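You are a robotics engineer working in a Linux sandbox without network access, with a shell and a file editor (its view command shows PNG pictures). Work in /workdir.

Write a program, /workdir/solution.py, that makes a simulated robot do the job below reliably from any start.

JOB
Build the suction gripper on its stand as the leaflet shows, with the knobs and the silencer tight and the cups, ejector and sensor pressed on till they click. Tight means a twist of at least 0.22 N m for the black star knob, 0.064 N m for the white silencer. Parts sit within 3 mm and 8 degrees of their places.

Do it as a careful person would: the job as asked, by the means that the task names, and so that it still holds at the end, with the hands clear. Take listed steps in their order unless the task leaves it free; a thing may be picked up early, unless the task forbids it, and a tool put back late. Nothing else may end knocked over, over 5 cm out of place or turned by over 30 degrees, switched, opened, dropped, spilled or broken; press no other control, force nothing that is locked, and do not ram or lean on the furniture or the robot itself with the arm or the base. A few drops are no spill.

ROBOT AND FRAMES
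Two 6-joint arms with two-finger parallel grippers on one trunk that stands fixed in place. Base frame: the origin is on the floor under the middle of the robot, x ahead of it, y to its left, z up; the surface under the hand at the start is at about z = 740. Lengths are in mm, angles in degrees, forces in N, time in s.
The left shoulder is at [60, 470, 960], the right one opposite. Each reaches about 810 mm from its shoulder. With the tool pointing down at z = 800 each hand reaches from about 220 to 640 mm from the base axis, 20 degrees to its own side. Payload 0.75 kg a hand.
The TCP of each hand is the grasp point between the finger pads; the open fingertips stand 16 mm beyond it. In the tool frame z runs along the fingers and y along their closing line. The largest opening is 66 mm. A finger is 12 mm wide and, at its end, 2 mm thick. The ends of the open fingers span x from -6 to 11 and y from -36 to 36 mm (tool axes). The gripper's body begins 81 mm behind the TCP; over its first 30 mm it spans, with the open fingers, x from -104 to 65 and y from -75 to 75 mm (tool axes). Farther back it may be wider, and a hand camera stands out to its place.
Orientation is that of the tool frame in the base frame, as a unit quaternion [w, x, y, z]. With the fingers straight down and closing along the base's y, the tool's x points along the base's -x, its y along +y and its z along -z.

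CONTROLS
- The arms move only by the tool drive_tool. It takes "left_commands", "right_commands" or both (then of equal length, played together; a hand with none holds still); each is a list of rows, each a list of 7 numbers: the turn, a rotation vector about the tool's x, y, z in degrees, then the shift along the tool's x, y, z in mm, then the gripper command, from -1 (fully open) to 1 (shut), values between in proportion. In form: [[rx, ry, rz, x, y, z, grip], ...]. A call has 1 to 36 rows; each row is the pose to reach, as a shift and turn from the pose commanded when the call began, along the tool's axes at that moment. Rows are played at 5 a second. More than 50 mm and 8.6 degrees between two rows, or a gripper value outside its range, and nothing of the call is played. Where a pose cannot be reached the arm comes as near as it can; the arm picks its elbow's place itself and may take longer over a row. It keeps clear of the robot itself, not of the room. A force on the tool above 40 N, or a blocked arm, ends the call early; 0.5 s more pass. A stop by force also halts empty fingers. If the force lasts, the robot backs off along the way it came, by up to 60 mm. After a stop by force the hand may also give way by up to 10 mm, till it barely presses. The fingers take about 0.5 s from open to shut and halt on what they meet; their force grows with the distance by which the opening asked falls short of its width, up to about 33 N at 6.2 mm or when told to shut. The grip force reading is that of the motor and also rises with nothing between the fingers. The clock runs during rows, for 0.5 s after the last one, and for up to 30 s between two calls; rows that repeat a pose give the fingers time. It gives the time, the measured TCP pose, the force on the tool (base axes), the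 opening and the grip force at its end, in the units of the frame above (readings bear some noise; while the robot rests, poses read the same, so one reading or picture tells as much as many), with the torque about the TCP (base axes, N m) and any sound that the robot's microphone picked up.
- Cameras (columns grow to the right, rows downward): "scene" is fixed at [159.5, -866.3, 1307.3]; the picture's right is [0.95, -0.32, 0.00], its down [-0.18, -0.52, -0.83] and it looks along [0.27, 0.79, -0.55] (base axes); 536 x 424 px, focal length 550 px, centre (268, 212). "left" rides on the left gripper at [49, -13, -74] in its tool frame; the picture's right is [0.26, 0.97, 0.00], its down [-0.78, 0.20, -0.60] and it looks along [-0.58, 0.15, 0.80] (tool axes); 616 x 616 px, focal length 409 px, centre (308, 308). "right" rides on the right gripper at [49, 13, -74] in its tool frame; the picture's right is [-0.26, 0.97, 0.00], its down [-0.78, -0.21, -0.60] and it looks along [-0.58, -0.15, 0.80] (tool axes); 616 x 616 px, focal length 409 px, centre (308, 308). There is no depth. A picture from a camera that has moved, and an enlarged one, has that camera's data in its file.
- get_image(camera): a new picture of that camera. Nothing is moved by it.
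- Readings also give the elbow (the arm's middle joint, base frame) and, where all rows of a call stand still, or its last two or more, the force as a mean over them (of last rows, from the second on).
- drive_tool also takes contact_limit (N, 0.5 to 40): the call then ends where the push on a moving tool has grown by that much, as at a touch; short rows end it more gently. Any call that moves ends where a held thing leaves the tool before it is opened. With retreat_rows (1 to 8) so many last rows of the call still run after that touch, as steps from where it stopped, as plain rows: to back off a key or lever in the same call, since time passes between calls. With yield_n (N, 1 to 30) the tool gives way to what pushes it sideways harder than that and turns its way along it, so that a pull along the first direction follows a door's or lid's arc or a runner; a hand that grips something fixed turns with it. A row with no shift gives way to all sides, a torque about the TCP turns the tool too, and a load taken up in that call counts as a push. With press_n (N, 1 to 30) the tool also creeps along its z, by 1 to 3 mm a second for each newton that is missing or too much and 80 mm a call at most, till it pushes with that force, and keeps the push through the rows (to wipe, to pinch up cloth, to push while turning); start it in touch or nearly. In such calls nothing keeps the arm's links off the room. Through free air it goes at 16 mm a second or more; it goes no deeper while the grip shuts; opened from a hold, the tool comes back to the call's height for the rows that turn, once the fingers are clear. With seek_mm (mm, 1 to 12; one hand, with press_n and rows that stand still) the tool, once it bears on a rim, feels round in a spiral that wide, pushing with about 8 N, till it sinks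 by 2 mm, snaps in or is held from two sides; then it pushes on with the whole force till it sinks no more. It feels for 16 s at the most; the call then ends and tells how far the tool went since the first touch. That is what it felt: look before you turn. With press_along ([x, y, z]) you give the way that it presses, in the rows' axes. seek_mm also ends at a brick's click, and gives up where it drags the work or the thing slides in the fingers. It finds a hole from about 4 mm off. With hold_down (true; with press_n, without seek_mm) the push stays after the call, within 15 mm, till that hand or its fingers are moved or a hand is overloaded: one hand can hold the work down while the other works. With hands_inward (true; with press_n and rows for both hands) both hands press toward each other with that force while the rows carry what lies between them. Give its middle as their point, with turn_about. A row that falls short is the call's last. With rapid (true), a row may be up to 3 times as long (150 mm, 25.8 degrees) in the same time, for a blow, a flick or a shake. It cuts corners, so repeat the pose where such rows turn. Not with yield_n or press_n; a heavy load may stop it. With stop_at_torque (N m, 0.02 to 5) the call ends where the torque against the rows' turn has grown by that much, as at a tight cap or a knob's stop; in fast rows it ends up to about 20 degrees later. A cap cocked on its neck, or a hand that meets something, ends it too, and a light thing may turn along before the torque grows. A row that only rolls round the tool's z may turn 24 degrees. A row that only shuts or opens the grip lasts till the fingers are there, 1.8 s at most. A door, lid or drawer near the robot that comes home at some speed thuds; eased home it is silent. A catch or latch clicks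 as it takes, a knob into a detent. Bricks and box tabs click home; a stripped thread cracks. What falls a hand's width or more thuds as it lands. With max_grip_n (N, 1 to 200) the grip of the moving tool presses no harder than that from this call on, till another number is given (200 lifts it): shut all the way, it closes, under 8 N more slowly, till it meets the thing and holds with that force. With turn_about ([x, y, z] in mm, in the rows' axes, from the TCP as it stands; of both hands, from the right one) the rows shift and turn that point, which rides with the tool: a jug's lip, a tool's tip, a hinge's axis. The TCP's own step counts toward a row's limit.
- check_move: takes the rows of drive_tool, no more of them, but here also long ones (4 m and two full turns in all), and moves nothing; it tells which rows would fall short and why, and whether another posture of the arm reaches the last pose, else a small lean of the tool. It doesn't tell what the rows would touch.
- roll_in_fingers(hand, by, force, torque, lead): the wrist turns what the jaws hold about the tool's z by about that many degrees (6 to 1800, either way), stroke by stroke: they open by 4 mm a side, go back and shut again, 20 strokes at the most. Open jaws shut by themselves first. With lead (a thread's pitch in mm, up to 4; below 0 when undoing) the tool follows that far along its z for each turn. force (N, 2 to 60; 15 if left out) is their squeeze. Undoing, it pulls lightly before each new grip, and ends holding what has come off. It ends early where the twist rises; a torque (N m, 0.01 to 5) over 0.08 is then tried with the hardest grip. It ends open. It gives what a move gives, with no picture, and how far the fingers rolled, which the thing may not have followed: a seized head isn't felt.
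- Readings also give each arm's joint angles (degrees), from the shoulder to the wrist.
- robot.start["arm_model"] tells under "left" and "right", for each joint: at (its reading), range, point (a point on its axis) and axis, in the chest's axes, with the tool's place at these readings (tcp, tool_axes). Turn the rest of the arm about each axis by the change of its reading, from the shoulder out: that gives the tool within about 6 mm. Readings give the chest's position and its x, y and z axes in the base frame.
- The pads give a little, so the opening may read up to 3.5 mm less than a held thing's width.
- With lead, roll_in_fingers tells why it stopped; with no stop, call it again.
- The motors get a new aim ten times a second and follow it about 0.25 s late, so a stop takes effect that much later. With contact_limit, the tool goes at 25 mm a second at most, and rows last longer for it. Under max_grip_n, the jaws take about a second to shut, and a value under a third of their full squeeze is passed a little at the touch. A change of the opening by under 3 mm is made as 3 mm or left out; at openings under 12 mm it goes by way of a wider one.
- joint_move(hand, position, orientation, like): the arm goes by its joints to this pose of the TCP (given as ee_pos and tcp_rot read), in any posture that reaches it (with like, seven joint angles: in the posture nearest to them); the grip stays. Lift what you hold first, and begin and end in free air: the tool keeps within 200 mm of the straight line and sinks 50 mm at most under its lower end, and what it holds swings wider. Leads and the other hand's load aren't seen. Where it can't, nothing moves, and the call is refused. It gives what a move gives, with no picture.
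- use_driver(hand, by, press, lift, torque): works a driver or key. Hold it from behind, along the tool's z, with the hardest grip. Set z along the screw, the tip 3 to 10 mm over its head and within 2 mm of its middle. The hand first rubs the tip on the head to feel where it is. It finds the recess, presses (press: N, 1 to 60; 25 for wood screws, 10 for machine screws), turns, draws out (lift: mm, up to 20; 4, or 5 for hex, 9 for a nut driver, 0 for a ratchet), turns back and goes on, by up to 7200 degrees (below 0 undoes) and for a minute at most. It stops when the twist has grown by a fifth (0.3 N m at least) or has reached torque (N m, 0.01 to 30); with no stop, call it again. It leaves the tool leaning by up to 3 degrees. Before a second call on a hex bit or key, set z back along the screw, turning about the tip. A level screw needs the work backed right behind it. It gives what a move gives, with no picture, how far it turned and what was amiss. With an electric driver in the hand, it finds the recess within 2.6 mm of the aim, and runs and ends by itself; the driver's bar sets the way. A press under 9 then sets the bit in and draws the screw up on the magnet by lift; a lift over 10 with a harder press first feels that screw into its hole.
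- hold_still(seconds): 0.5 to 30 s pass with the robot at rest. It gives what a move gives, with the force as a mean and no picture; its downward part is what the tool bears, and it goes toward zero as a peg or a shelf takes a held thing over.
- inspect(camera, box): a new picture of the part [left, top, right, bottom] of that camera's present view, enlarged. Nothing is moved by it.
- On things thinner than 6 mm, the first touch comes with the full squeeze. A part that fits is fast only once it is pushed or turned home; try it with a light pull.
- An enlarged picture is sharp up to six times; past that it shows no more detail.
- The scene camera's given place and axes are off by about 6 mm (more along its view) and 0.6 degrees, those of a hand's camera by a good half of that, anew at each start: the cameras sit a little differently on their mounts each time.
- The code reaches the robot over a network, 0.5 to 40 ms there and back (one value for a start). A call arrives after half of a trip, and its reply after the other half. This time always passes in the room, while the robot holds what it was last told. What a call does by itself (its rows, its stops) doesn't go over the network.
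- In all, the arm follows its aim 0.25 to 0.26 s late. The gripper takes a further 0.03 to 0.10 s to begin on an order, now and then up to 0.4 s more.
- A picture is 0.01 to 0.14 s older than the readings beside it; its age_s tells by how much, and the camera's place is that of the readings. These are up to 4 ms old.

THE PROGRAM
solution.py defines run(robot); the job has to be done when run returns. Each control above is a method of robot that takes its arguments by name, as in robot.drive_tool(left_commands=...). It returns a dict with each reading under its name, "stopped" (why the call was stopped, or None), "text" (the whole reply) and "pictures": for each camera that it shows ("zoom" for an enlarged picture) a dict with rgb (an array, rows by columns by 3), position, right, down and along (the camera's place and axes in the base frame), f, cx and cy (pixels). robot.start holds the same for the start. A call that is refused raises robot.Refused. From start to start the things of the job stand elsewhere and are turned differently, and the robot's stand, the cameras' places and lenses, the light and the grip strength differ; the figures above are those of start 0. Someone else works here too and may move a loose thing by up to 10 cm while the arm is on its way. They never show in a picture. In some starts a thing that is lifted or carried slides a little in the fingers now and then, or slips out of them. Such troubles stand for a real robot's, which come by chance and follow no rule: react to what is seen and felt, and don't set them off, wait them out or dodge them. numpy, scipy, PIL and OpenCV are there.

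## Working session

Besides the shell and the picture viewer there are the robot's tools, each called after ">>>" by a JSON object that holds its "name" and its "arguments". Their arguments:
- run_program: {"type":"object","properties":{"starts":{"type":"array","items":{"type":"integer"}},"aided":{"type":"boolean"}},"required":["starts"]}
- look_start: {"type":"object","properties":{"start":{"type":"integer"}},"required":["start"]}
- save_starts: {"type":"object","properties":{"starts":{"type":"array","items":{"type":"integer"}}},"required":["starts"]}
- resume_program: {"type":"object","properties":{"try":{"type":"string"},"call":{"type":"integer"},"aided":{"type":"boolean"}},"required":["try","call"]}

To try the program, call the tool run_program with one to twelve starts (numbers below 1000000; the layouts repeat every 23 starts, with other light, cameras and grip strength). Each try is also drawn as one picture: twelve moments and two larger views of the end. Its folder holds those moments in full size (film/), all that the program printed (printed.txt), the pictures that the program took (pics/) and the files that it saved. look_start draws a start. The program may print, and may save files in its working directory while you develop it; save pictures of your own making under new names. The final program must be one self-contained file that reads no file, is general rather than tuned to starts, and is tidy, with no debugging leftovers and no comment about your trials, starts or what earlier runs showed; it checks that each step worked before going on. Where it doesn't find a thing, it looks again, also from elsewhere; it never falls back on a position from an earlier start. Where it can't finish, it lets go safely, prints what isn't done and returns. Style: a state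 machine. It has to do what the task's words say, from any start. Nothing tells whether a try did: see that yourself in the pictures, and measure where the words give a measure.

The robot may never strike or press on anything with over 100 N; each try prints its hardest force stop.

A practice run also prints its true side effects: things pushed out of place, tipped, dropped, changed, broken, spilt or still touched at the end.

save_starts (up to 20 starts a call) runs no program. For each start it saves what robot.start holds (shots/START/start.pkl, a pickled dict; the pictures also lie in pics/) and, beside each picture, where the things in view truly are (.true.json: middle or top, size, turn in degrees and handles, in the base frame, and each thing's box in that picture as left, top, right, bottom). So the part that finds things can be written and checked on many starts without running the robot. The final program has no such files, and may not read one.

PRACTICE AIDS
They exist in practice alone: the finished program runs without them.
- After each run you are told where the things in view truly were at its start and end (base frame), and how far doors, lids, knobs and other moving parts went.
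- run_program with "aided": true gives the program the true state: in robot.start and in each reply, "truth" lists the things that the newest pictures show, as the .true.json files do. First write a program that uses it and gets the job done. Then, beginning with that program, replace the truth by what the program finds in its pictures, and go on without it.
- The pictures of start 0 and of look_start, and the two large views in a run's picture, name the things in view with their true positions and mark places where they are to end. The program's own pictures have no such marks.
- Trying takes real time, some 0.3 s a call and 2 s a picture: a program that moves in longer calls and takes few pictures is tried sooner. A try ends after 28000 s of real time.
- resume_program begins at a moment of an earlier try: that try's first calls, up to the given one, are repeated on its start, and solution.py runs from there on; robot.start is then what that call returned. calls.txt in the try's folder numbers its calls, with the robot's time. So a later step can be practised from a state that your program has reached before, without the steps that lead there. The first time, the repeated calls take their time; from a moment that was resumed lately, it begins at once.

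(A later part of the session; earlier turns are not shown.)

```bash
cd /workdir/dev; cat p5_world.py p6_find.py p7_travel.py
```

```text
# ---------------------------------------------------------------- what is where

CELL = 10.0  # the table is mapped in cells of this size
CELLS = np.stack(np.broadcast_arrays(np.arange(170, 800, CELL)[:, None], np.arange(-640, 690, CELL), TABLE), axis=-1)
TABLE_COLOUR = np.array([145.0, 152.0, 148.5])  # each camera is balanced to show the table like this


class Part:
    def __init__(self, kind, place):
        self.kind, self.place = kind, place

    @property
    def body(self):
        return SHAPES[self.kind], self.place

    @property
    def middle(self):
        return apply(self.place, (0, 0, HEIGHTS[self.kind] / 2))


class Obstacles:
    """Convex solids in the base frame, for clearance checks."""

    def __init__(self, bodies):
        corners = [apply(place, solid.corners) for solids, place in bodies for solid in solids]
        self.low, self.high = (np.array([pick(c, 0) for c in corners]).reshape(-1, 3) for pick in (np.min, np.max))
        self.planes = [solid.planes @ inv(place) for solids, place in bodies for solid in solids]

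    def clearance(self, points, enough):
        """The least distance of the points from the solids, if that is less than enough."""
        gap = enough
        overlap = (self.high > points.min(0) - gap) & (self.low < points.max(0) + gap)
        for index in np.flatnonzero(overlap.all(1)):
            near = points[points[:, 2] < self.high[index, 2] + gap]
            near = near[np.all((near > self.low[index] - gap) & (near < self.high[index] + gap), axis=1)]
            if len(near):
                gap = min(gap, (near @ self.planes[index][:, :3].T + self.planes[index][:, 3]).max(1).min())
        return gap


class World:
    """What is known of the stand, the leaflet, the table and the parts."""

    def __init__(self):
        self.stand = self.leaflet = None
        self.loose, self.fitted = [], {}
        self.sights = []  # pictures of the stand with their fits
        self.seen, self.table = np.zeros((2, *CELLS.shape[:2]), bool)

    def furniture(self):
        things = [(STAND, self.stand), (LEAFLET, self.leaflet)]
        return [thing for thing in things if thing[1] is not None] + [part.body for part in self.fitted.values()]

    def obstacles(self, without=(), seats=()):
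        """All but some loose parts, and with the given seats filled."""
        return Obstacles(self.furniture() + [part.body for part in self.loose if part not in without]
                         + [(SHAPES[seat.kind], self.seat_pose(seat)) for seat in seats])

    def seat_pose(self, seat):
        if seat.base in self.fitted:
            return self.fitted[seat.base].place @ seat.place
        return (self.seat_pose(SEATS[seat.base]) if seat.base else self.stand) @ seat.place

    def observe(self, view):
        """Brings the map of the table and the list of loose parts up to date; gives the parts in the picture."""
        finder = Finder(view, self)
        shown, pixels = self.cells_in(view)
        dark = cv2.morphologyEx(np.uint8(finder.looks[..., 2] < -0.15), cv2.MORPH_OPEN, np.ones((45, 45)))
        self.seen |= shown & (view.sample(dark, pixels) == 0)
        self.table |= shown & (view.sample(np.uint8(finder.bare & finder.near & ~finder.plate), pixels) > 0)
        unconfirmed, found = list(self.loose), []
        for part in finder.search():
            alike = [old for old in unconfirmed if old.kind == part.kind]
            old = min(alike, key=lambda old: norm(old.middle - part.middle), default=None)
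            if old is None or norm(old.middle - part.middle) > (60 if part.kind == "arm" else 16):
                self.loose.append(part)
                old = part
            else:
                unconfirmed.remove(old)
                if part.doubt < max(1.2 * old.doubt, 330):
                    vars(old).update(vars(part))
            found.append(old)
        for old in unconfirmed:
            if finder.is_gone(old) or any(norm(old.middle - part.middle) < 12 and part.doubt < old.doubt for part in found):
                self.loose.remove(old)
        return found

    def calibrate(self):
        """Finds the stand's place and the arms' joint offsets and camera mounts that explain all pictures of the stand."""
        arms = list(dict.fromkeys(view.arm for view, _ in self.sights))
        noise = np.diag(np.square([0.08, 0.08, 0.08, 0.4, 0.4, 0.4]))
        weights = [np.linalg.inv(np.linalg.cholesky(np.linalg.inv(fit.information) + noise)) for _, fit in self.sights]
        first, beam = self.stand, shift(z=BEAM)

        def errors(values):
            self.stand, priors = first @ pose((*values[:2], 0), turn(values[2] * EZ)), [values[:3] / 100]
            for arm, (offsets, change) in zip(arms, values[3:].reshape(-1, 2, 6)):
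                tips = shift(*apply(inv(arm.seen_mount), TIP))
                arm.offsets, arm.mount = offsets, arm.seen_mount @ tips @ step(change) @ inv(tips)
                priors += [offsets / 3, change / (0.4, 0.4, 0.4, 0.1, 0.12, 0.8)]
            misses = [weight @ step_vector(inv(view.camera @ fit.place @ beam) @ self.stand @ beam)
                      for (view, fit), weight in zip(self.sights, weights)]
            return np.concatenate(misses + priors)

        start = np.concatenate([np.zeros(3)] + [np.r_[arm.offsets, np.zeros(6)] for arm in arms])
        errors(least_squares(errors, start, loss="soft_l1", f_scale=2, xtol=1e-4).x)

    def find_leaflet(self, views):
        """Searches behind the stand for the outline of a sheet that is brighter and warmer than its surroundings."""
        width, rise = SHEET[0] / 2 * EY, unit(SHEET_RISE)
        shares = np.linspace(0.05, 0.95, 8)[:, None]
        rims = [(-width + 2 * shares * width, rise)] + [(side * width + shares * SHEET_RISE, -side * EY) for side in (1, -1)]
        inner, outer = (np.vstack([rim + side * 7 * inward for rim, inward in rims]) for side in (1, -1))
        feet = np.array([(x, y, 0) for x in np.arange(160, 400, 6.0) for y in np.arange(-180, 181, 6.0)])
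        yaws = np.arange(-16, 17, 2.0)
        merit = np.zeros((len(yaws), len(feet)))
        for view in views:
            paper = cv2.GaussianBlur(view.looks @ np.float32([1.5, 0.5, 1]), (0, 0), 1.0)
            paper[view.hidden(view.bodies([(STAND, self.stand)]), 4)] = np.nan
            paper[[0, -1]] = paper[:, [0, -1]] = np.nan
            for row, yaw in zip(merit, yaws):
                inside, outside = (view.sample(paper, view.pixels(apply(self.stand, feet[:, None] + apply(spin(z=yaw), rim))))
                                   for rim in (inner, outer))
                row += np.nansum(np.tanh((inside - outside) / 0.1), axis=1)
        best, foot = np.unravel_index(merit.argmax(), merit.shape)
        self.leaflet = self.stand @ pose(feet[foot], turn(yaws[best] * EZ))

    def off_plate(self, points):
        """How far points lie outside the edge of the stand's plate, seen from above."""
        return (abs(apply(inv(self.stand), points)[..., :2]) - (90, 180)).max(-1)

    def in_range(self, points, margin=0.0):
        """Whether points lie in the region round the stand that is searched for parts."""
        return np.all(abs(apply(inv(self.stand), points)[..., :2] - (110, 0)) < np.add((310, 650), margin), axis=-1)

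    def wanted(self):
        """The cells where parts can lie in sight: not under the stand, nor behind the leaflet."""
        beside = (self.off_plate(CELLS) > 10) & self.in_range(CELLS, -15)
        on_leaflet = apply(inv(self.leaflet), CELLS)
        behind = (on_leaflet[..., 0] > -15) & (abs(on_leaflet[..., 1]) < SHEET[0] / 2 + 15 + 0.4 * on_leaflet[..., 0])
        return beside & ~behind

    def cells_in(self, view):
        """Which cells of the table a picture shows well, and their pixels."""
        pixels = view.pixels(CELLS)
        sight = view.camera[:3, 3] - CELLS
        shown = view.inside(pixels, 16) & (norm(sight, axis=-1) < np.minimum(640, 1.7 * sight[..., 2]))
        hidden = view.hidden(view.bodies(), 16) | view.hidden(view.bodies(self.furniture()), 4)
        return shown & (view.sample(np.uint8(hidden), pixels) == 0), pixels

    def balance(self, views):
        """Sets one camera's colour gains by the table beside the stand."""
        beside = np.all(abs(apply(inv(self.stand), CELLS)[..., :2] - (40, 0)) < (160, 400), axis=-1)
        colours = []
        for view in views:
            shown, pixels = self.cells_in(view)
            colours.append(view.sample(view.rgb, pixels)[shown & beside])
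        views[0].arm.gains = TABLE_COLOUR / np.median(np.vstack(colours), axis=0)
        for view in views:
            view.balance(view.arm.gains)


def find_mount(views):
    """The place of a hand's camera in the tool frame, from the open fingers that all its pictures share."""
    view, shared = copy.copy(views[0]), np.percentile([each.rgb for each in views], 70, axis=0)
    guess, tips = inv(view.arm.given_mount), finger_tips(OPEN, "black")

    def refine(start, reaches):
        return Fit(view, tips, guess, [0.35, 0.35, 0.35, 4, 4, 4], [(finger_roots(OPEN), start)], reaches, start=start)

    view.rgb = np.clip(shared, *np.outer((0.45, 0.7), np.median(shared, axis=(0, 1))))
    view.balance(view.arm.gains)
    fits = [refine(refine(shift(*move) @ guess, (24, 14, 8)).place, (4, 2)) for move in itertools.product((-7, 0, 7), repeat=3)]
    view.rgb = shared
    view.balance(view.arm.gains)
    return inv(refine(max(fits, key=lambda fit: fit.support - 0.2 * fit.error).place, (3, 2, 2)).place)


def find_stand(view):
    """Searches a picture for the black ring and frame on the beam and fits the whole stand there."""
    size, half = 1.5, 50
    grid = np.stack(np.broadcast_arrays(np.arange(150, 700, size), np.arange(-480, 480, size)[:, None], TABLE + BEAM + 4), -1)
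    light = view.sample(view.light, view.pixels(grid))
    around = cv2.morphologyEx(light, cv2.MORPH_CLOSE, np.ones((11, 11)))
    lines = cv2.GaussianBlur((around - light) / (around + 30), (0, 0), 1.5)
    window = (2 * half + 1,) * 2
    level = np.sqrt(np.maximum(cv2.blur(lines ** 2, window) - cv2.blur(lines, window) ** 2, 0) + 4e-4)[half:-half, half:-half]
    marks = [(x, FRAME_Y + y, 0) for x, y in ((13, 30), (-13, 30), (-13, -30), (13, -30))] + [(0, RING_Y, 0)]
    found = []
    for yaw in range(0, 360, 5):
        *frame, ring = np.int32(np.round(apply(spin(z=yaw), marks)[:, :2] / size + half))
        pattern = cv2.circle(cv2.polylines(np.zeros(window, np.float32), [np.array(frame)], True, 1.0, 2), tuple(ring), 8, 1.0, 3)
        pattern = cv2.GaussianBlur(pattern, (0, 0), 1.5)
        _, score, _, (column, row) = cv2.minMaxLoc(cv2.matchTemplate(lines, pattern, cv2.TM_CCOEFF) / level / pattern.std())
        found.append((score, yaw, *grid[row + half, column + half, :2]))
    _, yaw, x, y = max(found)
    guess = inv(view.camera) @ pose((x, y, TABLE), turn(yaw * EZ))
    fit = Fit(view, STAND, guess, [5, 5, 5, 5, 5, 20], view.bodies(), (12, 9, 6, 4, 3, 2), shift(z=BEAM))
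    return fit if fit.support > 0.6 and fit.count > 120 else None


# ---------------------------------------------------------------- finding the loose parts

# The materials that give the parts away, in the order of the search, with the least area of a patch in mm^2.
CLUES = {"red": (600, ["arm"]), "blue": (200, ["cup"]), "grey": (300, ["ejector"]), "black": (60, ["knob", "silencer"]),
         "brass": (40, ["sensor", "collar"]), "green": (50, ["spring"])}
LYING = ("sensor", "silencer", "ejector")  # these are more likely to lie than to stand


def background(view, mask):
    """The look of a plain surface that fills most of a mask, spread smoothly over the picture."""
    small, mask = (cv2.resize(np.float32(image), None, fx=1 / 8, fy=1 / 8, interpolation=cv2.INTER_AREA)
                   for image in (view.looks, mask))
    ground = np.median(small[mask >= min(0.99, mask.max())], axis=0)
    for width, tolerance in ((10, (0.06, 0.07, 0.12)), (6, (0.025, 0.03, 0.05))):
        weight = np.float32((mask > 0.99) & np.all(abs(small - ground) < tolerance, axis=-1))[..., None]
        total = cv2.GaussianBlur(small * weight, (0, 0), width) + 1e-3 * ground
        ground = total / (cv2.GaussianBlur(weight, (0, 0), width)[..., None] + 1e-3)
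    return cv2.resize(ground, tuple(view.size))


def material_scores(looks):
    """For each material, how much each pixel looks like it (1) or not (-1), given its difference from the ground."""
    def ramp(values, low, high):
        return np.clip(2 * (values - low) / (high - low) - 1, -1, 1)

    red, yellow, light = cv2.split(looks)
    plain = ramp(np.hypot(red, yellow), 0.26, 0.16)
    rules = {
        "red": [ramp(red - yellow, 0.05, 0.35), ramp(red, 0.25, 0.55)],
        "blue": [ramp(yellow, -0.3, -0.55), ramp(red, -0.1, -0.25)],
        "navy": [ramp(yellow, -0.08, -0.25), ramp(red, -0.35, -0.2)],
        "green": [ramp(red, -0.02, -0.11), ramp(yellow, -0.12, -0.02)],
        "brass": [ramp(yellow, 0.14, 0.32), ramp(yellow - red, -0.1, 0.1), ramp(red, -0.05, 0.05)],
        "black": [ramp(light, -0.1, -0.2), plain],
        "white": [ramp(red + 0.6 * light, 0.0, 0.04), plain],
        "steel": [ramp(red + 0.3 * yellow + 0.15 * abs(light), 0.012, 0.04), plain, ramp(light, -0.4, -0.3)],
        "grey": [ramp(0.4 * np.minimum(red, 0.03) - yellow, 0.02, 0.06), plain, ramp(light, -0.3, -0.2)],
    }
    scores = {material: np.minimum.reduce(terms) for material, terms in rules.items()}
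    glare = np.minimum.reduce([ramp(light, 0.03, 0.07), ramp(yellow + red, 0.04, 0.1), np.full_like(light, 0.6)])
    shade = np.minimum.reduce([ramp(light, -0.04, -0.1), ramp(red - yellow, 0.0, 0.03), plain, np.full_like(light, 0.3)])
    return dict(scores, yellow=scores["brass"], brass=np.maximum(scores["brass"], glare),
                unknown=np.maximum(scores["brass"], 0.5),
                grey=np.maximum(scores["grey"], shade),
                green=cv2.morphologyEx(scores["green"], cv2.MORPH_CLOSE, np.ones((7, 7))))


def level_frame(part):
    """A level frame at a part's middle, given in the part."""
    return inv(part.place) @ pose(part.middle)


class Finder:
    """Searches a hand's picture for the parts that rest on the table or on the stand's plate."""

    def __init__(self, view, world):
        self.view, self.world = view, world
        load = [] if view.arm.load is None else [(SHAPES[view.arm.load.kind], view.tool @ view.arm.load.place)]
        self.things = view.bodies(world.furniture() + load)
        fingers, (_, stand), *rest = self.things
        self.free = ~view.hidden([fingers, (STAND[1:], stand), *rest], 3)
        self.plate = view.hidden([(STAND[:1], stand)], 0)
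        grid = np.stack(np.meshgrid(*map(np.arange, view.size)), axis=-1)
        self.near = world.in_range(view.on_level(grid, TABLE + 10), 15)
        self.looks = view.looks - background(view, self.free & self.near & ~self.plate)
        self.looks[self.plate] = (view.looks - background(view, self.free & self.plate))[self.plate]
        self.bare = np.all(abs(self.looks) < (0.03, 0.04, 0.13), axis=-1) & self.free
        self.scores = {material: score * self.free for material, score in material_scores(self.looks).items()}

    def compare(self, kind, places, reach):
        """Shifts each candidate place to where the picture shows its materials best; gives the best of them all."""
        view, solids = self.view, SHAPES[kind]
        materials = list(dict.fromkeys(solid.material for solid in solids))
        middles = np.array([apply(place, (0, 0, HEIGHTS[kind] / 2)) for place in places])
        to_camera = inv(view.camera)
        centre, depth = view.pixels(middles.mean(0)), apply(to_camera, middles.mean(0))[2]
        zoom = min(1.0, (0.5 if kind == "arm" else 1.0) * depth / view.f)
        outlines = [[(view.project(apply(to_camera @ place, solid.corners)) - centre) * zoom for solid in solids]
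                    for place in places]
        half = int(min(200, max(abs(points).max() for outline in outlines for points in outline))) + 2
        border = int(reach * view.f / depth * zoom) + 1
        warp, size = np.c_[np.eye(2) * zoom, half + border - centre * zoom], (2 * (half + border) + 1,) * 2
        scores = cv2.warpAffine(cv2.merge([self.scores[material] for material in materials]), warp, size)
        best = (-np.inf,)
        for place, middle, outline in zip(places, middles, outlines):
            sketch = np.zeros((2 * half + 1, 2 * half + 1, len(materials)), np.float32)
            centres = np.array([apply(place, solid.corners.mean(0)) for solid in solids])
            for index in np.argsort(centres[:, 2] - 0.1 * apply(to_camera, centres)[:, 2]):
                colour = [float(material == solids[index].material) for material in materials]
                cv2.fillConvexPoly(sketch, cv2.convexHull(np.int32((outline[index] + half) * 16)), colour, shift=4)
            _, merit, _, corner = cv2.minMaxLoc(cv2.matchTemplate(scores, sketch, cv2.TM_CCORR))
            if merit > best[0]:
                best = merit, sketch.sum(2), corner, place, middle
        merit, sketch, (left, top), place, middle = best
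        free = cv2.warpAffine(np.float32(self.free), warp, size)[top:top + len(sketch), left:left + len(sketch)]
        moved = view.on_level(view.pixels(middle) + (np.array([left, top]) - border) / zoom, middle[2])
        part, shown = Part(kind, shift(*moved - middle) @ place), (free * sketch).sum()
        part.merit, part.match, part.shown = merit / zoom ** 2, merit / max(shown, 1.0), shown / max(sketch.sum(), 1.0)
        return part

    def explain(self, kind, clue, pixel):
        """The resting pose of a kind of part that best explains a patch of its telling material."""
        marks = [solid.corners.mean(0) for solid in SHAPES[kind] if solid.material.replace("yellow", "brass") == clue]
        floors = [TABLE] + [TABLE + PLATE] * bool(self.world.off_plate(self.view.on_level(pixel, TABLE + PLATE + 6)) < 0)
        options = []
        for floor, (index, rest) in itertools.product(floors, enumerate(RESTS[kind])):
            period = dict(PERIODS, knob=60).get(kind, 1) if abs(rest[2, 2]) > 0.9 else 180 if kind in REVERSIBLE else 360
            places = []
            for yaw in range(0, period, 6 if kind == "arm" else 15):
                mark = apply(spin(z=yaw) @ rest, np.mean(marks, axis=0))
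                places.append(shift(*self.view.on_level(pixel, floor + mark[2]) - mark) @ spin(z=yaw) @ rest)
            part = self.compare(kind, places, 50 if kind == "arm" else 10)
            if (self.world.off_plate(part.middle) < 0) == (floor > TABLE) and self.world.in_range(part.middle):
                part.rest = index
                options.append(part)
        return options

    def refine(self, part):
        """Fits a part's outline to the edges in the picture, and rates how well they bear it out."""
        view = self.view
        rocking = 6.0 if part.rest and part.kind in ("arm", "knob", "cup") else 0.4
        guess = inv(view.camera) @ part.place
        reach = np.clip(2.5 * view.f / guess[2, 3], 4, 12) * (2 if part.kind == "arm" else 1)
        fit = Fit(view, SHAPES[part.kind], guess, [rocking, rocking, 10, 6, 6, 1.5], self.things,
                  (reach, reach * 0.6, 3, 2), level_frame(part), spacing=3.0)
        part.place, part.support = view.camera @ fit.place, fit.support
        sight = view.camera[:3, 3] - part.middle
        part.doubt = norm(sight) ** 2 / sight[2] / (part.shown * max(fit.support, 0.1))
        return fit.support - 0.3 * min(fit.error, 2)

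    def identify(self, clue, pixel):
        """The part that a patch of a telling material belongs to, if any."""
        options = [part for kind in CLUES[clue][1] for part in self.explain(kind, clue, pixel)]
        most = max([part.merit for part in options], default=0)
        rated = []
        for part in options:
            usual = part.rest == (part.kind in LYING)
            whole = part.shown > (0.45 if usual and part.kind == "arm" else 0.7 if usual else 0.85)
            if part.merit > (0.4 if usual else 0.6) * most and part.match > 0.2:
                rating = self.refine(part) + 0.6 * part.merit / most + usual * min(part.doubt, 600) / 1500
                rated.append((rating, len(rated), part if whole and part.support > 0.45 else None))
        return max(rated)[2] if rated else None

    def is_gone(self, part):
        """Whether the picture shows the bare ground where a part was."""
        sight = self.view.camera[:3, 3] - part.middle
        if norm(sight) > min(640, 1.8 * sight[2]) or not self.view.inside(self.view.pixels(part.middle), 10):
            return False
        covered = self.view.hidden(self.view.bodies([part.body])[1:], 0)
        empty = self.bare & (abs(self.looks[..., 2]) < 0.06)
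        return empty[covered].sum() > 0.8 * max(covered.sum(), 1) and self.compare(part.kind, [part.place], 7).match < 0

    def search(self):
        view, found, taken = self.view, [], np.zeros_like(self.free)
        for clue, (least, _) in CLUES.items():
            patches = cv2.morphologyEx(np.uint8((self.scores[clue] > 0.35) & self.near), cv2.MORPH_CLOSE, np.ones((5, 5)))
            for _ in range(2):
                _, labels, stats, centres = cv2.connectedComponentsWithStats(patches & ~taken)
                for label in 1 + np.argsort(-stats[1:, 4])[:12]:
                    sight = view.camera[:3, 3] - view.on_level(centres[label], TABLE + 10)
                    area = stats[label, 4] * (norm(sight) / view.f) ** 2
                    plausible = norm(sight) < min(700, 1.9 * sight[2]) and least < area < 3000 + 20 * least
                    part = self.identify(clue, centres[label]) if plausible else None
                    if part:
                        covered = view.hidden(view.bodies([part.body])[1:], 3)
                        around = (cv2.dilate(np.uint8(covered), np.ones((21, 21))) > covered) & self.free & ~taken
                    if part and self.bare[around].sum() > 0.45 * around.sum():
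                        found.append(part)
                        taken |= covered
                        for score in self.scores.values():
                            score[covered] = np.minimum(score[covered], 0)
                    else:
                        patches[labels == label] = 0
        return found


# ---------------------------------------------------------------- ways through free air

SIGHT = unit(np.array([-0.3, 0.0, 1.0]))  # a line of sight that the fingers leave free, in the tool frame
BERTH = 25.0  # clearance for fast moves, in which the soft joints cut corners


def facing(arm, point, lean=0.0, roll=0.0, sway=0.0):
    """Tool pose at a point: leaning away from the shoulder, swayed sideways and rolled about the fingers."""
    return tool_down(point, heading(point - arm.chain.shoulder)) @ spin(y=-lean) @ spin(x=sway) @ spin(z=roll)


def viewpoint(arm, point, distance, lean=0.0, roll=0.0, sway=0.0):
    """Tool pose from which the camera sees a point at a distance."""
    return facing(arm, point, lean, roll, sway) @ shift(*-arm.mount[:3, 3] - distance * SIGHT)


def carried_points(arm):
    """Points on the hand and on its load, in the tool frame."""
    points = hand_points(max(arm.width, arm.opening))
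    return points if arm.load is None else np.vstack([points, apply(arm.load.place, SKINS[arm.load.kind])])


def room(obstacles, points, enough):
    """Clearance of points from the obstacles and from the table."""
    return obstacles.clearance(points, min(enough, points[:, 2].min() - TABLE))


def lifted(arm, joints, height):
    """Joint angles for the tool raised to a height, and drawn in as far as the arm's reach asks."""
    tool = arm.forward(joints)
    tool[2, 3] = max(tool[2, 3], height)
    inward = unit((arm.chain.shoulder - tool[:3, 3]) * (1, 1, 0))
    options = arm.solve(np.array([shift(*inward * way) @ tool for way in range(0, 160, 8)]))
    options = options[np.isfinite(options[:, 0])]
    return options[0] if len(options) else joints


def route(arm, goal, obstacles):
    """Joint waypoints that go up, across at the lowest height that leaves a wide berth, and down."""
    points, ways = carried_points(arm), []
    heights = arm.forward(np.array([arm.joints, goal]))[:, 2, 3]
    for height in [0] + [heights.min() + more for more in (40, 70, 100, 140, 190, 250, 320)]:
        start, end = (lifted(arm, joints, height) for joints in (arm.joints, goal))
        tools = arm.forward(np.linspace(start, end, int(abs(end - start) @ [0.5, 0.4, 0.4, 0.2, 0.2, 0.1]) + 2))
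        ways.append((min(room(obstacles, apply(tool, points), BERTH) for tool in tools), height, start, end))
        if ways[-1][0] >= BERTH:
            break
    waypoints = [arm.joints, *max(ways)[2:], goal]
    return [b for a, b in zip(waypoints, waypoints[1:]) if abs(b - a).max() > 0.01] or [goal]
```

```bash
cd /workdir/dev; cat p8_plan.py; cat h.py mk.sh x4.py x5.py x6.py
```

```text
# ---------------------------------------------------------------- seats and grasps

class Seat:
    """Where one part belongs, in the frame of the stand or of the part on another seat."""

    def __init__(self, name, kind, base, place, entry):
        self.name, self.kind, self.base, self.place = name, kind, base, place
        self.entry = entry  # how high above the seat the part first meets what it goes onto


def leaflet_steps():
    """The seats in the order of the leaflet; within one step the order is free."""
    ends = {"left": STUD_Y, "right": -STUD_Y}
    steps = [[Seat(f"{end} cross arm", "arm", None, shift(0, y, BEAM), 25) for end, y in ends.items()],
             [Seat(f"{end} star knob", "knob", None, shift(0, y, BEAM + BAR), 25 - BAR) for end, y in ends.items()],
             [Seat("sensor", "sensor", None, shift(0, RING_Y, BEAM), 12),
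              Seat("ejector", "ejector", None, shift(0, FRAME_Y, BEAM) @ spin(z=90), 5.5)],
             [Seat("silencer", "silencer", "ejector", shift(z=26), 9)]]
    height = BAR
    for kind in ("spring", "collar", "cup"):
        steps.append([Seat(f"{end} {pin} {kind}", kind, f"{end} cross arm", shift(x, 0, height), PIN_TOP - height)
                      for end in ends for pin, x in (("far", PIN_X), ("near", -PIN_X))])
        height += HEIGHTS[kind]
    return steps


STEPS = leaflet_steps()
SEATS = {seat.name: seat for seats in STEPS for seat in seats}
SCREWED, PRESSED = ("knob", "silencer"), ("sensor", "ejector", "cup")

class Pinch:
    """A place where the fingers can take a part, by the pose of an upright hand there."""

    def __init__(self, frame, width, depths, cost=0.0, at_seat=0.0, skew=0):
        self.frame, self.width, self.depths = frame, width, depths
        self.cost, self.at_seat = cost, at_seat
        self.skew = skew  # fingers that close this far askew on a lying part turn it square to them


def across(height, x=0.0, yaw=0):
    return tool_down((x, 0, height), yaw)


def end_to_end(kind):
    return Pinch(shift(z=HEIGHTS[kind] / 2) @ spin(x=90) @ across(0), HEIGHTS[kind], (4,), 1, np.inf, 24)


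PINCHES = {
    "arm": [Pinch(across(8, x), 26, (4,), abs(x) / 25) for x in (0, 25, -25)]
    + [Pinch(across(24, PIN_X, yaw), 8, (9,), 2, np.inf) for yaw in (90, -90)],
    "knob": [Pinch(across(20), 34, (9, 5))],
    "sensor": [Pinch(across(31), 18, (9, 4)), Pinch(across(22), 18, (4,), 1, np.inf, 48), end_to_end("sensor")],
    "ejector": [Pinch(across(18), 22, (9,)), Pinch(across(16, yaw=90), 56, (8, 5), 0.5, 1, 12), end_to_end("ejector")],
    "silencer": [Pinch(across(23), 18, (9, 4)), Pinch(across(17), 18, (4,), 1, np.inf, 48), end_to_end("silencer")],
    "spring": [Pinch(across(15), 13, (8, 4, 1.5), skew=12)],
    "collar": [Pinch(across(7), 16, (4.5, 2.5), skew=12)],
    "cup": [Pinch(across(21.5), 30, (9, 4), skew=12)],
}
LEANS = np.array([0, 4, 8, 15, 22, 30, 38, 42, 46, 52, 60, 75, 90, 110, 128, 134, 142, 160, 180])
# The lean of the hand against the part that costs as much at the seat as a third of a regrasp.
SEAT_LEANS = {"arm": 12, "knob": 3, "silencer": 3, "sensor": 15, "ejector": 15, "cup": 15, "spring": 20, "collar": 20}
REGRASP = 3.0  # cost of putting a part down and taking it anew
RISE = 28.0  # the open fingers wait this high above a pinch
HOVER = 16.0  # a part waits this high above what it goes onto
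LANDMARKS = [(x, y, BEAM) for x in (-PIN_X, -24, 24, PIN_X) for y in np.linspace(-150, 150, 9)]
HAND_HULL = hand_points(40)[ConvexHull(hand_points(40)).vertices]


class Grasp:
    """One way to hold a part: the tool's poses in the part's frame that the part's symmetry makes alike."""

    def __init__(self, kind, pinch, lean, depth):
        self.width, self.skew = pinch.width, pinch.skew
        self.lean, self.least = lean, 12.0 if kind == "cup" else self.width - 5.5  # a smaller opening shows empty fingers
        self.pad = np.array([0.0 if kind in SCREWED and abs(lean) < 10 else 2.5, 0, TIP[2] - depth])
        tool = pinch.frame @ spin(y=lean) @ shift(*-self.pad)
        self.tools = np.array([spin(z=angle) @ tool for angle in range(0, 360, PERIODS.get(kind, 15))])
        self.rise = RISE + 26 * (self.width < 10)  # a pin stands far up between the fingers
        self.cost = pinch.cost + 0.15 * (pinch.depths[0] - depth)
        steep = abs(lean) <= (22 if kind in SCREWED else 46)
        self.seat_cost = pinch.at_seat + (lean / SEAT_LEANS[kind]) ** 2 if steep else np.inf


GRASPS = {kind: [Grasp(kind, pinch, lean, depth) for pinch in pinches for depth in pinch.depths
                 for lean in np.unique(np.r_[LEANS, -LEANS[:-1]])] for kind, pinches in PINCHES.items()}


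class Move:
    """One pick and place: an arm, a grasp, the tool's poses in the part's frame at both ends, and the goal."""

    def __init__(self, arm, grasp, pick, put, openings, goal, seated, cost):
        self.arm, self.grasp, self.pick, self.put = arm, grasp, pick, put
        self.openings, self.goal, self.seated, self.cost = openings, goal, seated, cost


class Planner:
    """Finds the cheapest series of moves that takes a part to its goal, by way of free spots on the table if need be."""

    def __init__(self, world, arms, part, obstacles, unrest=0.0):
        self.world, self.arms, self.obstacles = world, arms, obstacles
        bottom = apply(part.place, SKINS[part.kind])[:, 2].min()
        floor = next((level for level in (TABLE, TABLE + PLATE) if abs(level - bottom) < 5.5), bottom)
        self.part = part = Part(part.kind, shift(z=floor - bottom) @ part.place)
        self.upright = part.place[2, 2] > 0.9
        self.grasps = [grasp for grasp in GRASPS[part.kind] if abs(grasp.lean) <= 52 or not self.upright]
        self.holds = np.array([grasp.tools for grasp in self.grasps])
        self.unrest = unrest  # after failures, chance costs bring other grasps into play
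        self.skews = [0] if self.upright else list(range(-48, 49, 12))
        self.sources = [shift(*part.middle) @ spin(z=skew) @ shift(*-part.middle) @ part.place for skew in self.skews]
        if part.kind in REVERSIBLE and not self.upright:
            self.sources += [place @ shift(z=HEIGHTS[part.kind]) @ spin(y=180) for place in self.sources]
            self.skews *= 2
        askew = [[abs(skew) / 8 if abs(skew) <= grasp.skew else np.inf for grasp in self.grasps] for skew in self.skews]
        self.picks = self.price(self.sources, RISE) + np.float32(askew)[..., None]

    def spots(self):
        """Poses in which the part can be put down on the bare table."""
        kind, places = self.part.kind, []
        radius = norm(SKINS[kind] - (0, 0, HEIGHTS[kind] / 2), axis=1).max() + 14
        table = cv2.morphologyEx(np.uint8(self.world.table), cv2.MORPH_CLOSE, np.ones((5, 5)))
        roomy = cv2.distanceTransform(np.pad(table, 1), cv2.DIST_L2, 3)[1:-1, 1:-1] * CELL > min(radius, 60) + 15
        for centre in CELLS[::4, ::5][roomy[::4, ::5]]:
            if min(norm((centre - arm.chain.shoulder)[:2]) for arm in self.arms) > 600:
                continue
            for rest in RESTS[kind][:1 if self.upright else 2]:
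                period = PERIODS.get(kind, 1) if rest[2, 2] > 0.9 else 360
                for yaw in range(0, period, 30):
                    place = shift(*centre) @ spin(z=yaw) @ rest
                    if self.obstacles.clearance(apply(place, SKINS[kind][::3]), 16.0) >= 16:
                        places.append(place)
        return places

    def price(self, places, rise):
        """Costs by arm, place, grasp and tool pose, as far as reach and the table decide them."""
        holds = self.holds
        costs = np.full((len(self.arms), len(places), *holds.shape[:2]), np.inf, np.float32)
        if not len(places):
            return costs
        ups = np.array(places)[:, 2, :3]
        level, down = (np.einsum("pi,gvi->pgv", ups, holds[..., :3, axis]) for axis in (1, 2))
        index = np.nonzero((abs(level) < 0.2) & (down < -0.55))
        tools = np.array(places)[index[0]] @ holds[index[1:]]
        lowest = (tools[:, 2, :3] @ HAND_HULL.T).min(1) + tools[:, 2, 3]
        common = np.where(lowest > TABLE + 1.4, 1.5 * (1 + down[index]) + 30 * level[index] ** 2, np.inf)
        common += np.array([grasp.cost / 2 for grasp in self.grasps])[index[1]]
        for arm, row in zip(self.arms, costs):
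            raised = shift(z=rise) @ tools
            joints, above = arm.solve(tools), arm.solve(raised)
            stretch = np.maximum(arm.stretch(tools), arm.stretch(raised))
            cost = common + 0.6 * (np.maximum(stretch - 520, 0) / 76) ** 2 + 0.4 * (joints[:, 5] / 180) ** 2
            cost += 0.3 * (joints[:, 3] / 60) ** 2 + np.maximum(25 - joints[:, 4], 0) / 20
            row[index] = np.nan_to_num(cost + 0 * above[:, 0], nan=np.inf, posinf=np.inf)
        return costs

    def squeeze(self, tool, grasp, seated, skew):
        """The best opening of the fingers round the part, and what the nearness of other things costs there."""
        tool, gaps, enough = (shift(z=3) @ tool, (4,), 2.0) if seated else (tool, (7, 3.5), 6.0)
        options = []
        for gap in gaps:
            opening = min(OPEN, grasp.width + 2 * gap + abs(skew) * (0.3 + abs(skew) / 400))
            fingers = np.vstack([hand_points(width)[:-len(PALM)] for width in (opening, grasp.width)])
            free = min(self.obstacles.clearance(apply(tool, fingers), enough), self.obstacles.clearance(apply(tool, PALM), 12.0) - 6)
            options.append((3 * (1 - free / enough) ** 2 + 0.15 * (gaps[0] - gap) if free > 0.5 else np.inf, opening))
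            if free >= enough:
                break
        return min(options)

    def solve(self, goals, puts, seated):
        """The first move of the cheapest series that ends on the first goal if that is a seat, or else on any goal."""
        places, first, openings = self.sources + goals, len(self.sources), {}
        costs = np.concatenate([self.picks, puts], axis=1)
        costs += self.unrest * np.random.default_rng(int(100 * self.unrest)).random(costs.shape)
        best = costs.min(-1)
        for _ in range(1500):
            to_go = np.full(len(places), np.inf, np.float32)
            to_go[first:first + 1 if seated else None] = 0
            for _ in range(4 if seated and len(goals) > 1 else 1):
                finish = (best[:, first:] + to_go[first:, None]).min(1)
                to_go = np.minimum(to_go, REGRASP + (best + finish[:, None]).min((0, 2)))
            place, series = int(to_go[:first].argmin()), []
            total = to_go[place] - REGRASP
            if not np.isfinite(total):
                return None
            while to_go[place] > 0 and len(series) < 8:
                arm, grasp = np.unravel_index((best[:, place] + finish).argmin(), finish.shape)
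                goal = first + int((best[arm, first:, grasp] + to_go[first:]).argmin())
                series += [(arm, each, grasp, int(costs[arm, each, grasp].argmin())) for each in (place, goal)]
                place = goal
            # Clearances take time, so they are checked only for the poses that come into question.
            unchecked = [key for key in dict.fromkeys(series) if key not in openings]
            if not unchecked:
                (arm, source, grasp, pick), (_, goal, _, put) = series[:2]
                hold = self.holds[grasp, pick]
                return Move(self.arms[arm], self.grasps[grasp], inv(self.part.place) @ places[source] @ hold, hold,
                            [openings[key] for key in series[:2]], places[goal] @ self.holds[grasp, put] @ inv(hold),
                            seated and goal == first, total)
            for key in unchecked:
                extra, openings[key] = self.squeeze(places[key[1]] @ self.holds[key[2:]], self.grasps[key[2]],
                                                    seated and key[1] == first, self.skews[key[1]] if key[1] < first else 0)
                costs[key] += extra
                best[key[:3]] = costs[key[:3]].min()
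        return None

    def can_pick(self):
        """Whether the fingers can get at the part with some room to spare."""
        keys = sorted(map(tuple, np.argwhere(np.isfinite(self.picks))), key=self.picks.__getitem__)
        return any(self.squeeze(self.sources[place] @ self.holds[grasp, hold], self.grasps[grasp], False, self.skews[place])[0] < 1.5
                   for _, place, grasp, hold in keys)

    def blindness(self, place):
        """Costs of the tool poses round a place from which a hand's camera sees little of the stand."""
        cameras = np.array([place @ self.holds @ arm.mount for arm in self.arms])
        marks = (apply(self.world.stand, LANDMARKS) - cameras[..., None, :3, 3]) @ cameras[..., :3, :3]
        return np.maximum(1 - 4 * (abs(marks[..., :2]).max(-1) < 0.7 * marks[..., 2]).mean(-1), 0)[:, None]

    def to_seat(self, seat, direct=False):
        place = self.world.seat_pose(seat)
        puts = self.price([place], seat.entry + HOVER) + np.float32(self.blindness(shift(z=seat.entry) @ place))
        puts += np.array([grasp.seat_cost for grasp in self.grasps])[:, None]
        move = self.solve([place], puts, True)
        if not direct and (move is None or move.cost > REGRASP + 1):
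            spots = self.spots()
            move = self.solve([place] + spots, np.concatenate([puts, self.price(spots, RISE)], axis=1), True) or move
        return move

    def aside(self):
        """A move to an open spot, far from the stand and from the other parts."""
        others = [part.middle for part in self.world.loose]
        spots = [spot for spot in self.spots() if self.world.off_plate(spot[:3, 3]) > 100]
        crowding = [max(0, 2 - norm(others - spot[:3, 3], axis=1).min() / 70) for spot in spots]
        return self.solve(spots, self.price(spots, RISE) + np.float32(crowding)[:, None, None], False) if spots else None


# ================= dev harness
import resource,builtins,pickle,time,io,os,sys,traceback
np.set_printoptions(precision=1,suppress=True,linewidth=170)
_L=[None];_N=[0];_NOTES=[];_LAST={}
def say(*a):
    s=' '.join(f'{x:.2f}' if isinstance(x,float) else str(x) for x in a)
    if _L[0]: _L[0].write('      '+s+'\n');_L[0].flush()
    else: print('      '+s)
def print(*a):
    builtins.print(*a)
    if _L[0]: say('PRINT',*a)
def note(tag,view,fit):
    say(tag,'sup',fit.support,'n',fit.count,'err',fit.error,'sd',fit.spread.round(2).tolist())
    if hasattr(fit,'marks'):
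        _NOTES.append((_N[0],tag,view.project(apply(fit.place,fit.marks[0])).astype('f4'),fit.marks[3]))
class _P(pickle.Pickler):
    def persistent_id(s,o):
        if isinstance(o,type) and globals().get(o.__name__) is o: return o.__name__
        if isinstance(o,_R): return '@robot'
class _U(pickle.Unpickler):
    def persistent_load(s,i): return s.robot if i=='@robot' else globals()[i]
class _R:
    def __init__(s,robot): s.r=robot;s.start=robot.start;s.Refused=robot.Refused;s.rec=[];s.job=None
    def __getattr__(s,k):
        f=getattr(s.r,k)
        def call(**kw):
            r=f(**kw);_N[0]+=1;_LAST['r']=r
            if r.get('truth'): _LAST['truth']=r['truth']
            s.rec.append((_N[0],k,{a:({c:{x:y for x,y in p.items() if x!='rgb'} for c,p in b.items()} if a=='pictures' else b) for a,b in r.items()}))
            side=kw.get('hand') or kw.get('camera') or ('left' if 'left_commands' in kw else 'right')
            o={a:(len(b) if a.endswith('commands') else b) for a,b in kw.items() if a not in('hand','camera','press_along')}
            ex=[l for l in r['text'].split('\n') if l.strip() and not l.startswith(('left_','right_','clock','chest','left joints allow','right joints allow','stops so far','stopped in'))] if k!='get_image' else []
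            if _L[0] and 'clock' not in r: _L[0].write(f'  {_N[0]} pic {side[0]}\n')
            elif _L[0]:
                _L[0].write(f"  {_N[0]} {r['clock']:.0f}s {k[:5]} {side[0]} {' '.join(f'{a[:7]}={b}' for a,b in o.items())} p{r[side+'_ee_pos']} F{r.get(side+'_mean force',r[side+'_wrist_force'])} M{r[side+'_moment']} w{r[side+'_grip_width']} g{r[side+'_finger_force']} {r['stopped'] or ''} {' | '.join(ex)}\n");_L[0].flush()
            return r
        return call
def _save(job,state):
    sights,job.world.sights=job.world.sights,[];reps=[a.reply for a in job.arms]
    for a in job.arms: a.reply={k:v for k,v in a.reply.items() if k!='pictures'}
    with open(f'ck_{_N[0]}_{state}.pkl','wb') as f: _P(f).dump((job,state,_N[0]))
    job.world.sights=sights
def _load(path,robot):
    u=_U(open(path,'rb'));u.robot=robot;job,state,_N[0]=u.load();return job,state
def run(robot):
    R=_R(robot);_L[0]=open('log.txt','w')
    SETUP(robot)
    if RESUME and robot.start['clock']>0:
        job,state=_load(RESUME,R)
        for a in job.arms: a.clicked=getattr(a,'clicked',False)
        for k,v in dict(searches=0,failed_state=None).items(): setattr(job,k,getattr(job,k,v))
        R.start=pickle.load(open(os.path.dirname(RESUME)+'/start.pkl','rb'))
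    else: job,state=Job(R),'locate_stand'
    pickle.dump(R.start,open('start.pkl','wb'))
    try:
        while state not in('done','stop','give_up') and not STOP(job,state):
            _L[0].write(f"{state} {job.seat.name if job.seat else ''} @{_N[0]}\n")
            if state not in('locate_stand','calibrate','survey'): _save(job,state)
            if state=='grasp': m=job.move;say('move',m.arm.side,'lean',m.grasp.lean,'w',m.grasp.width,m.openings,'pad',m.grasp.pad,'cost',float(m.cost),'seated',m.seated,'at',job.part.middle)
            state=job.step(state)
        _save(job,state)
    except Exception: print(traceback.format_exc()[-900:])
    finally: pickle.dump((R.rec,_NOTES),open('rec.pkl','wb'))
    print(state,_N[0],len(job.world.fitted),'cpu',round(time.process_time()),'MB',resource.getrusage(0).ru_maxrss//1024)
#!/bin/bash
# mk.sh [RESUME checkpoint] [extra file]
cd /workdir/dev; cat p[0-9]_*.py h.py > ../solution.py
echo "RESUME='$1'" >> ../solution.py
echo "def STOP(job,state): return False" >> ../solution.py
echo "def SETUP(robot): pass" >> ../solution.py
[ -n "$2" ] && cat $2 >> ../solution.py
python3 -c "import ast;ast.parse(open('/workdir/solution.py').read())"
PATIENCE=4
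PATIENCE=4
def SETUP(robot): del STEPS[4:];del STEPS[:2]
_screw=Job.screw
def screw(self):
    r=_screw(self);arm=self.move.arm;self.measure()
    full=max(self.strokes(shift(z=1)@self.move.put),key=len)
    for sq in (8,12,16,20,26,200,200):
        self.regrip(full,20,sq);arm.trace(full[:BITE+1],6);say('XBITE',sq,arm.twist,arm.reply.get('heard'))
    return r
Job.screw=screw
import re
def run(robot):
    out=[];rng=np.random.default_rng(0)
    a=Arm(robot,'right');T0=a.chain.forward(a.joints);n=0
    def probe(T):
        pre=shift(x=60,z=120)@T
        if np.isnan(a.solve(pre)[0]): pre=shift(z=60)@T
        rows=[[*map(float,step_vector(inv(T0)@X)),-1.0] for X in (pre,T)]
        return robot.check_move(right_commands=rows)['text']
    while len(out)<700:
        far=rng.random()<0.45
        p=np.array([rng.uniform(200,420),rng.uniform(-50,300),rng.uniform(750,950)]) if far else np.array([rng.uniform(160,300),rng.uniform(-600,50),rng.uniform(750,950)])
        T=tool_down(p,rng.uniform(-180,180))@spin(y=rng.uniform(-45,45))
        j=a.solve(T)
        if np.isnan(j[0]) or abs(j[5]-j[0]*0)>170: continue
        out.append((T,j,probe(T)))
    pickle.dump(out,open('probe.pkl','wb'))
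    for T,j,t in out[:3]: builtins.print(t[:300])
```

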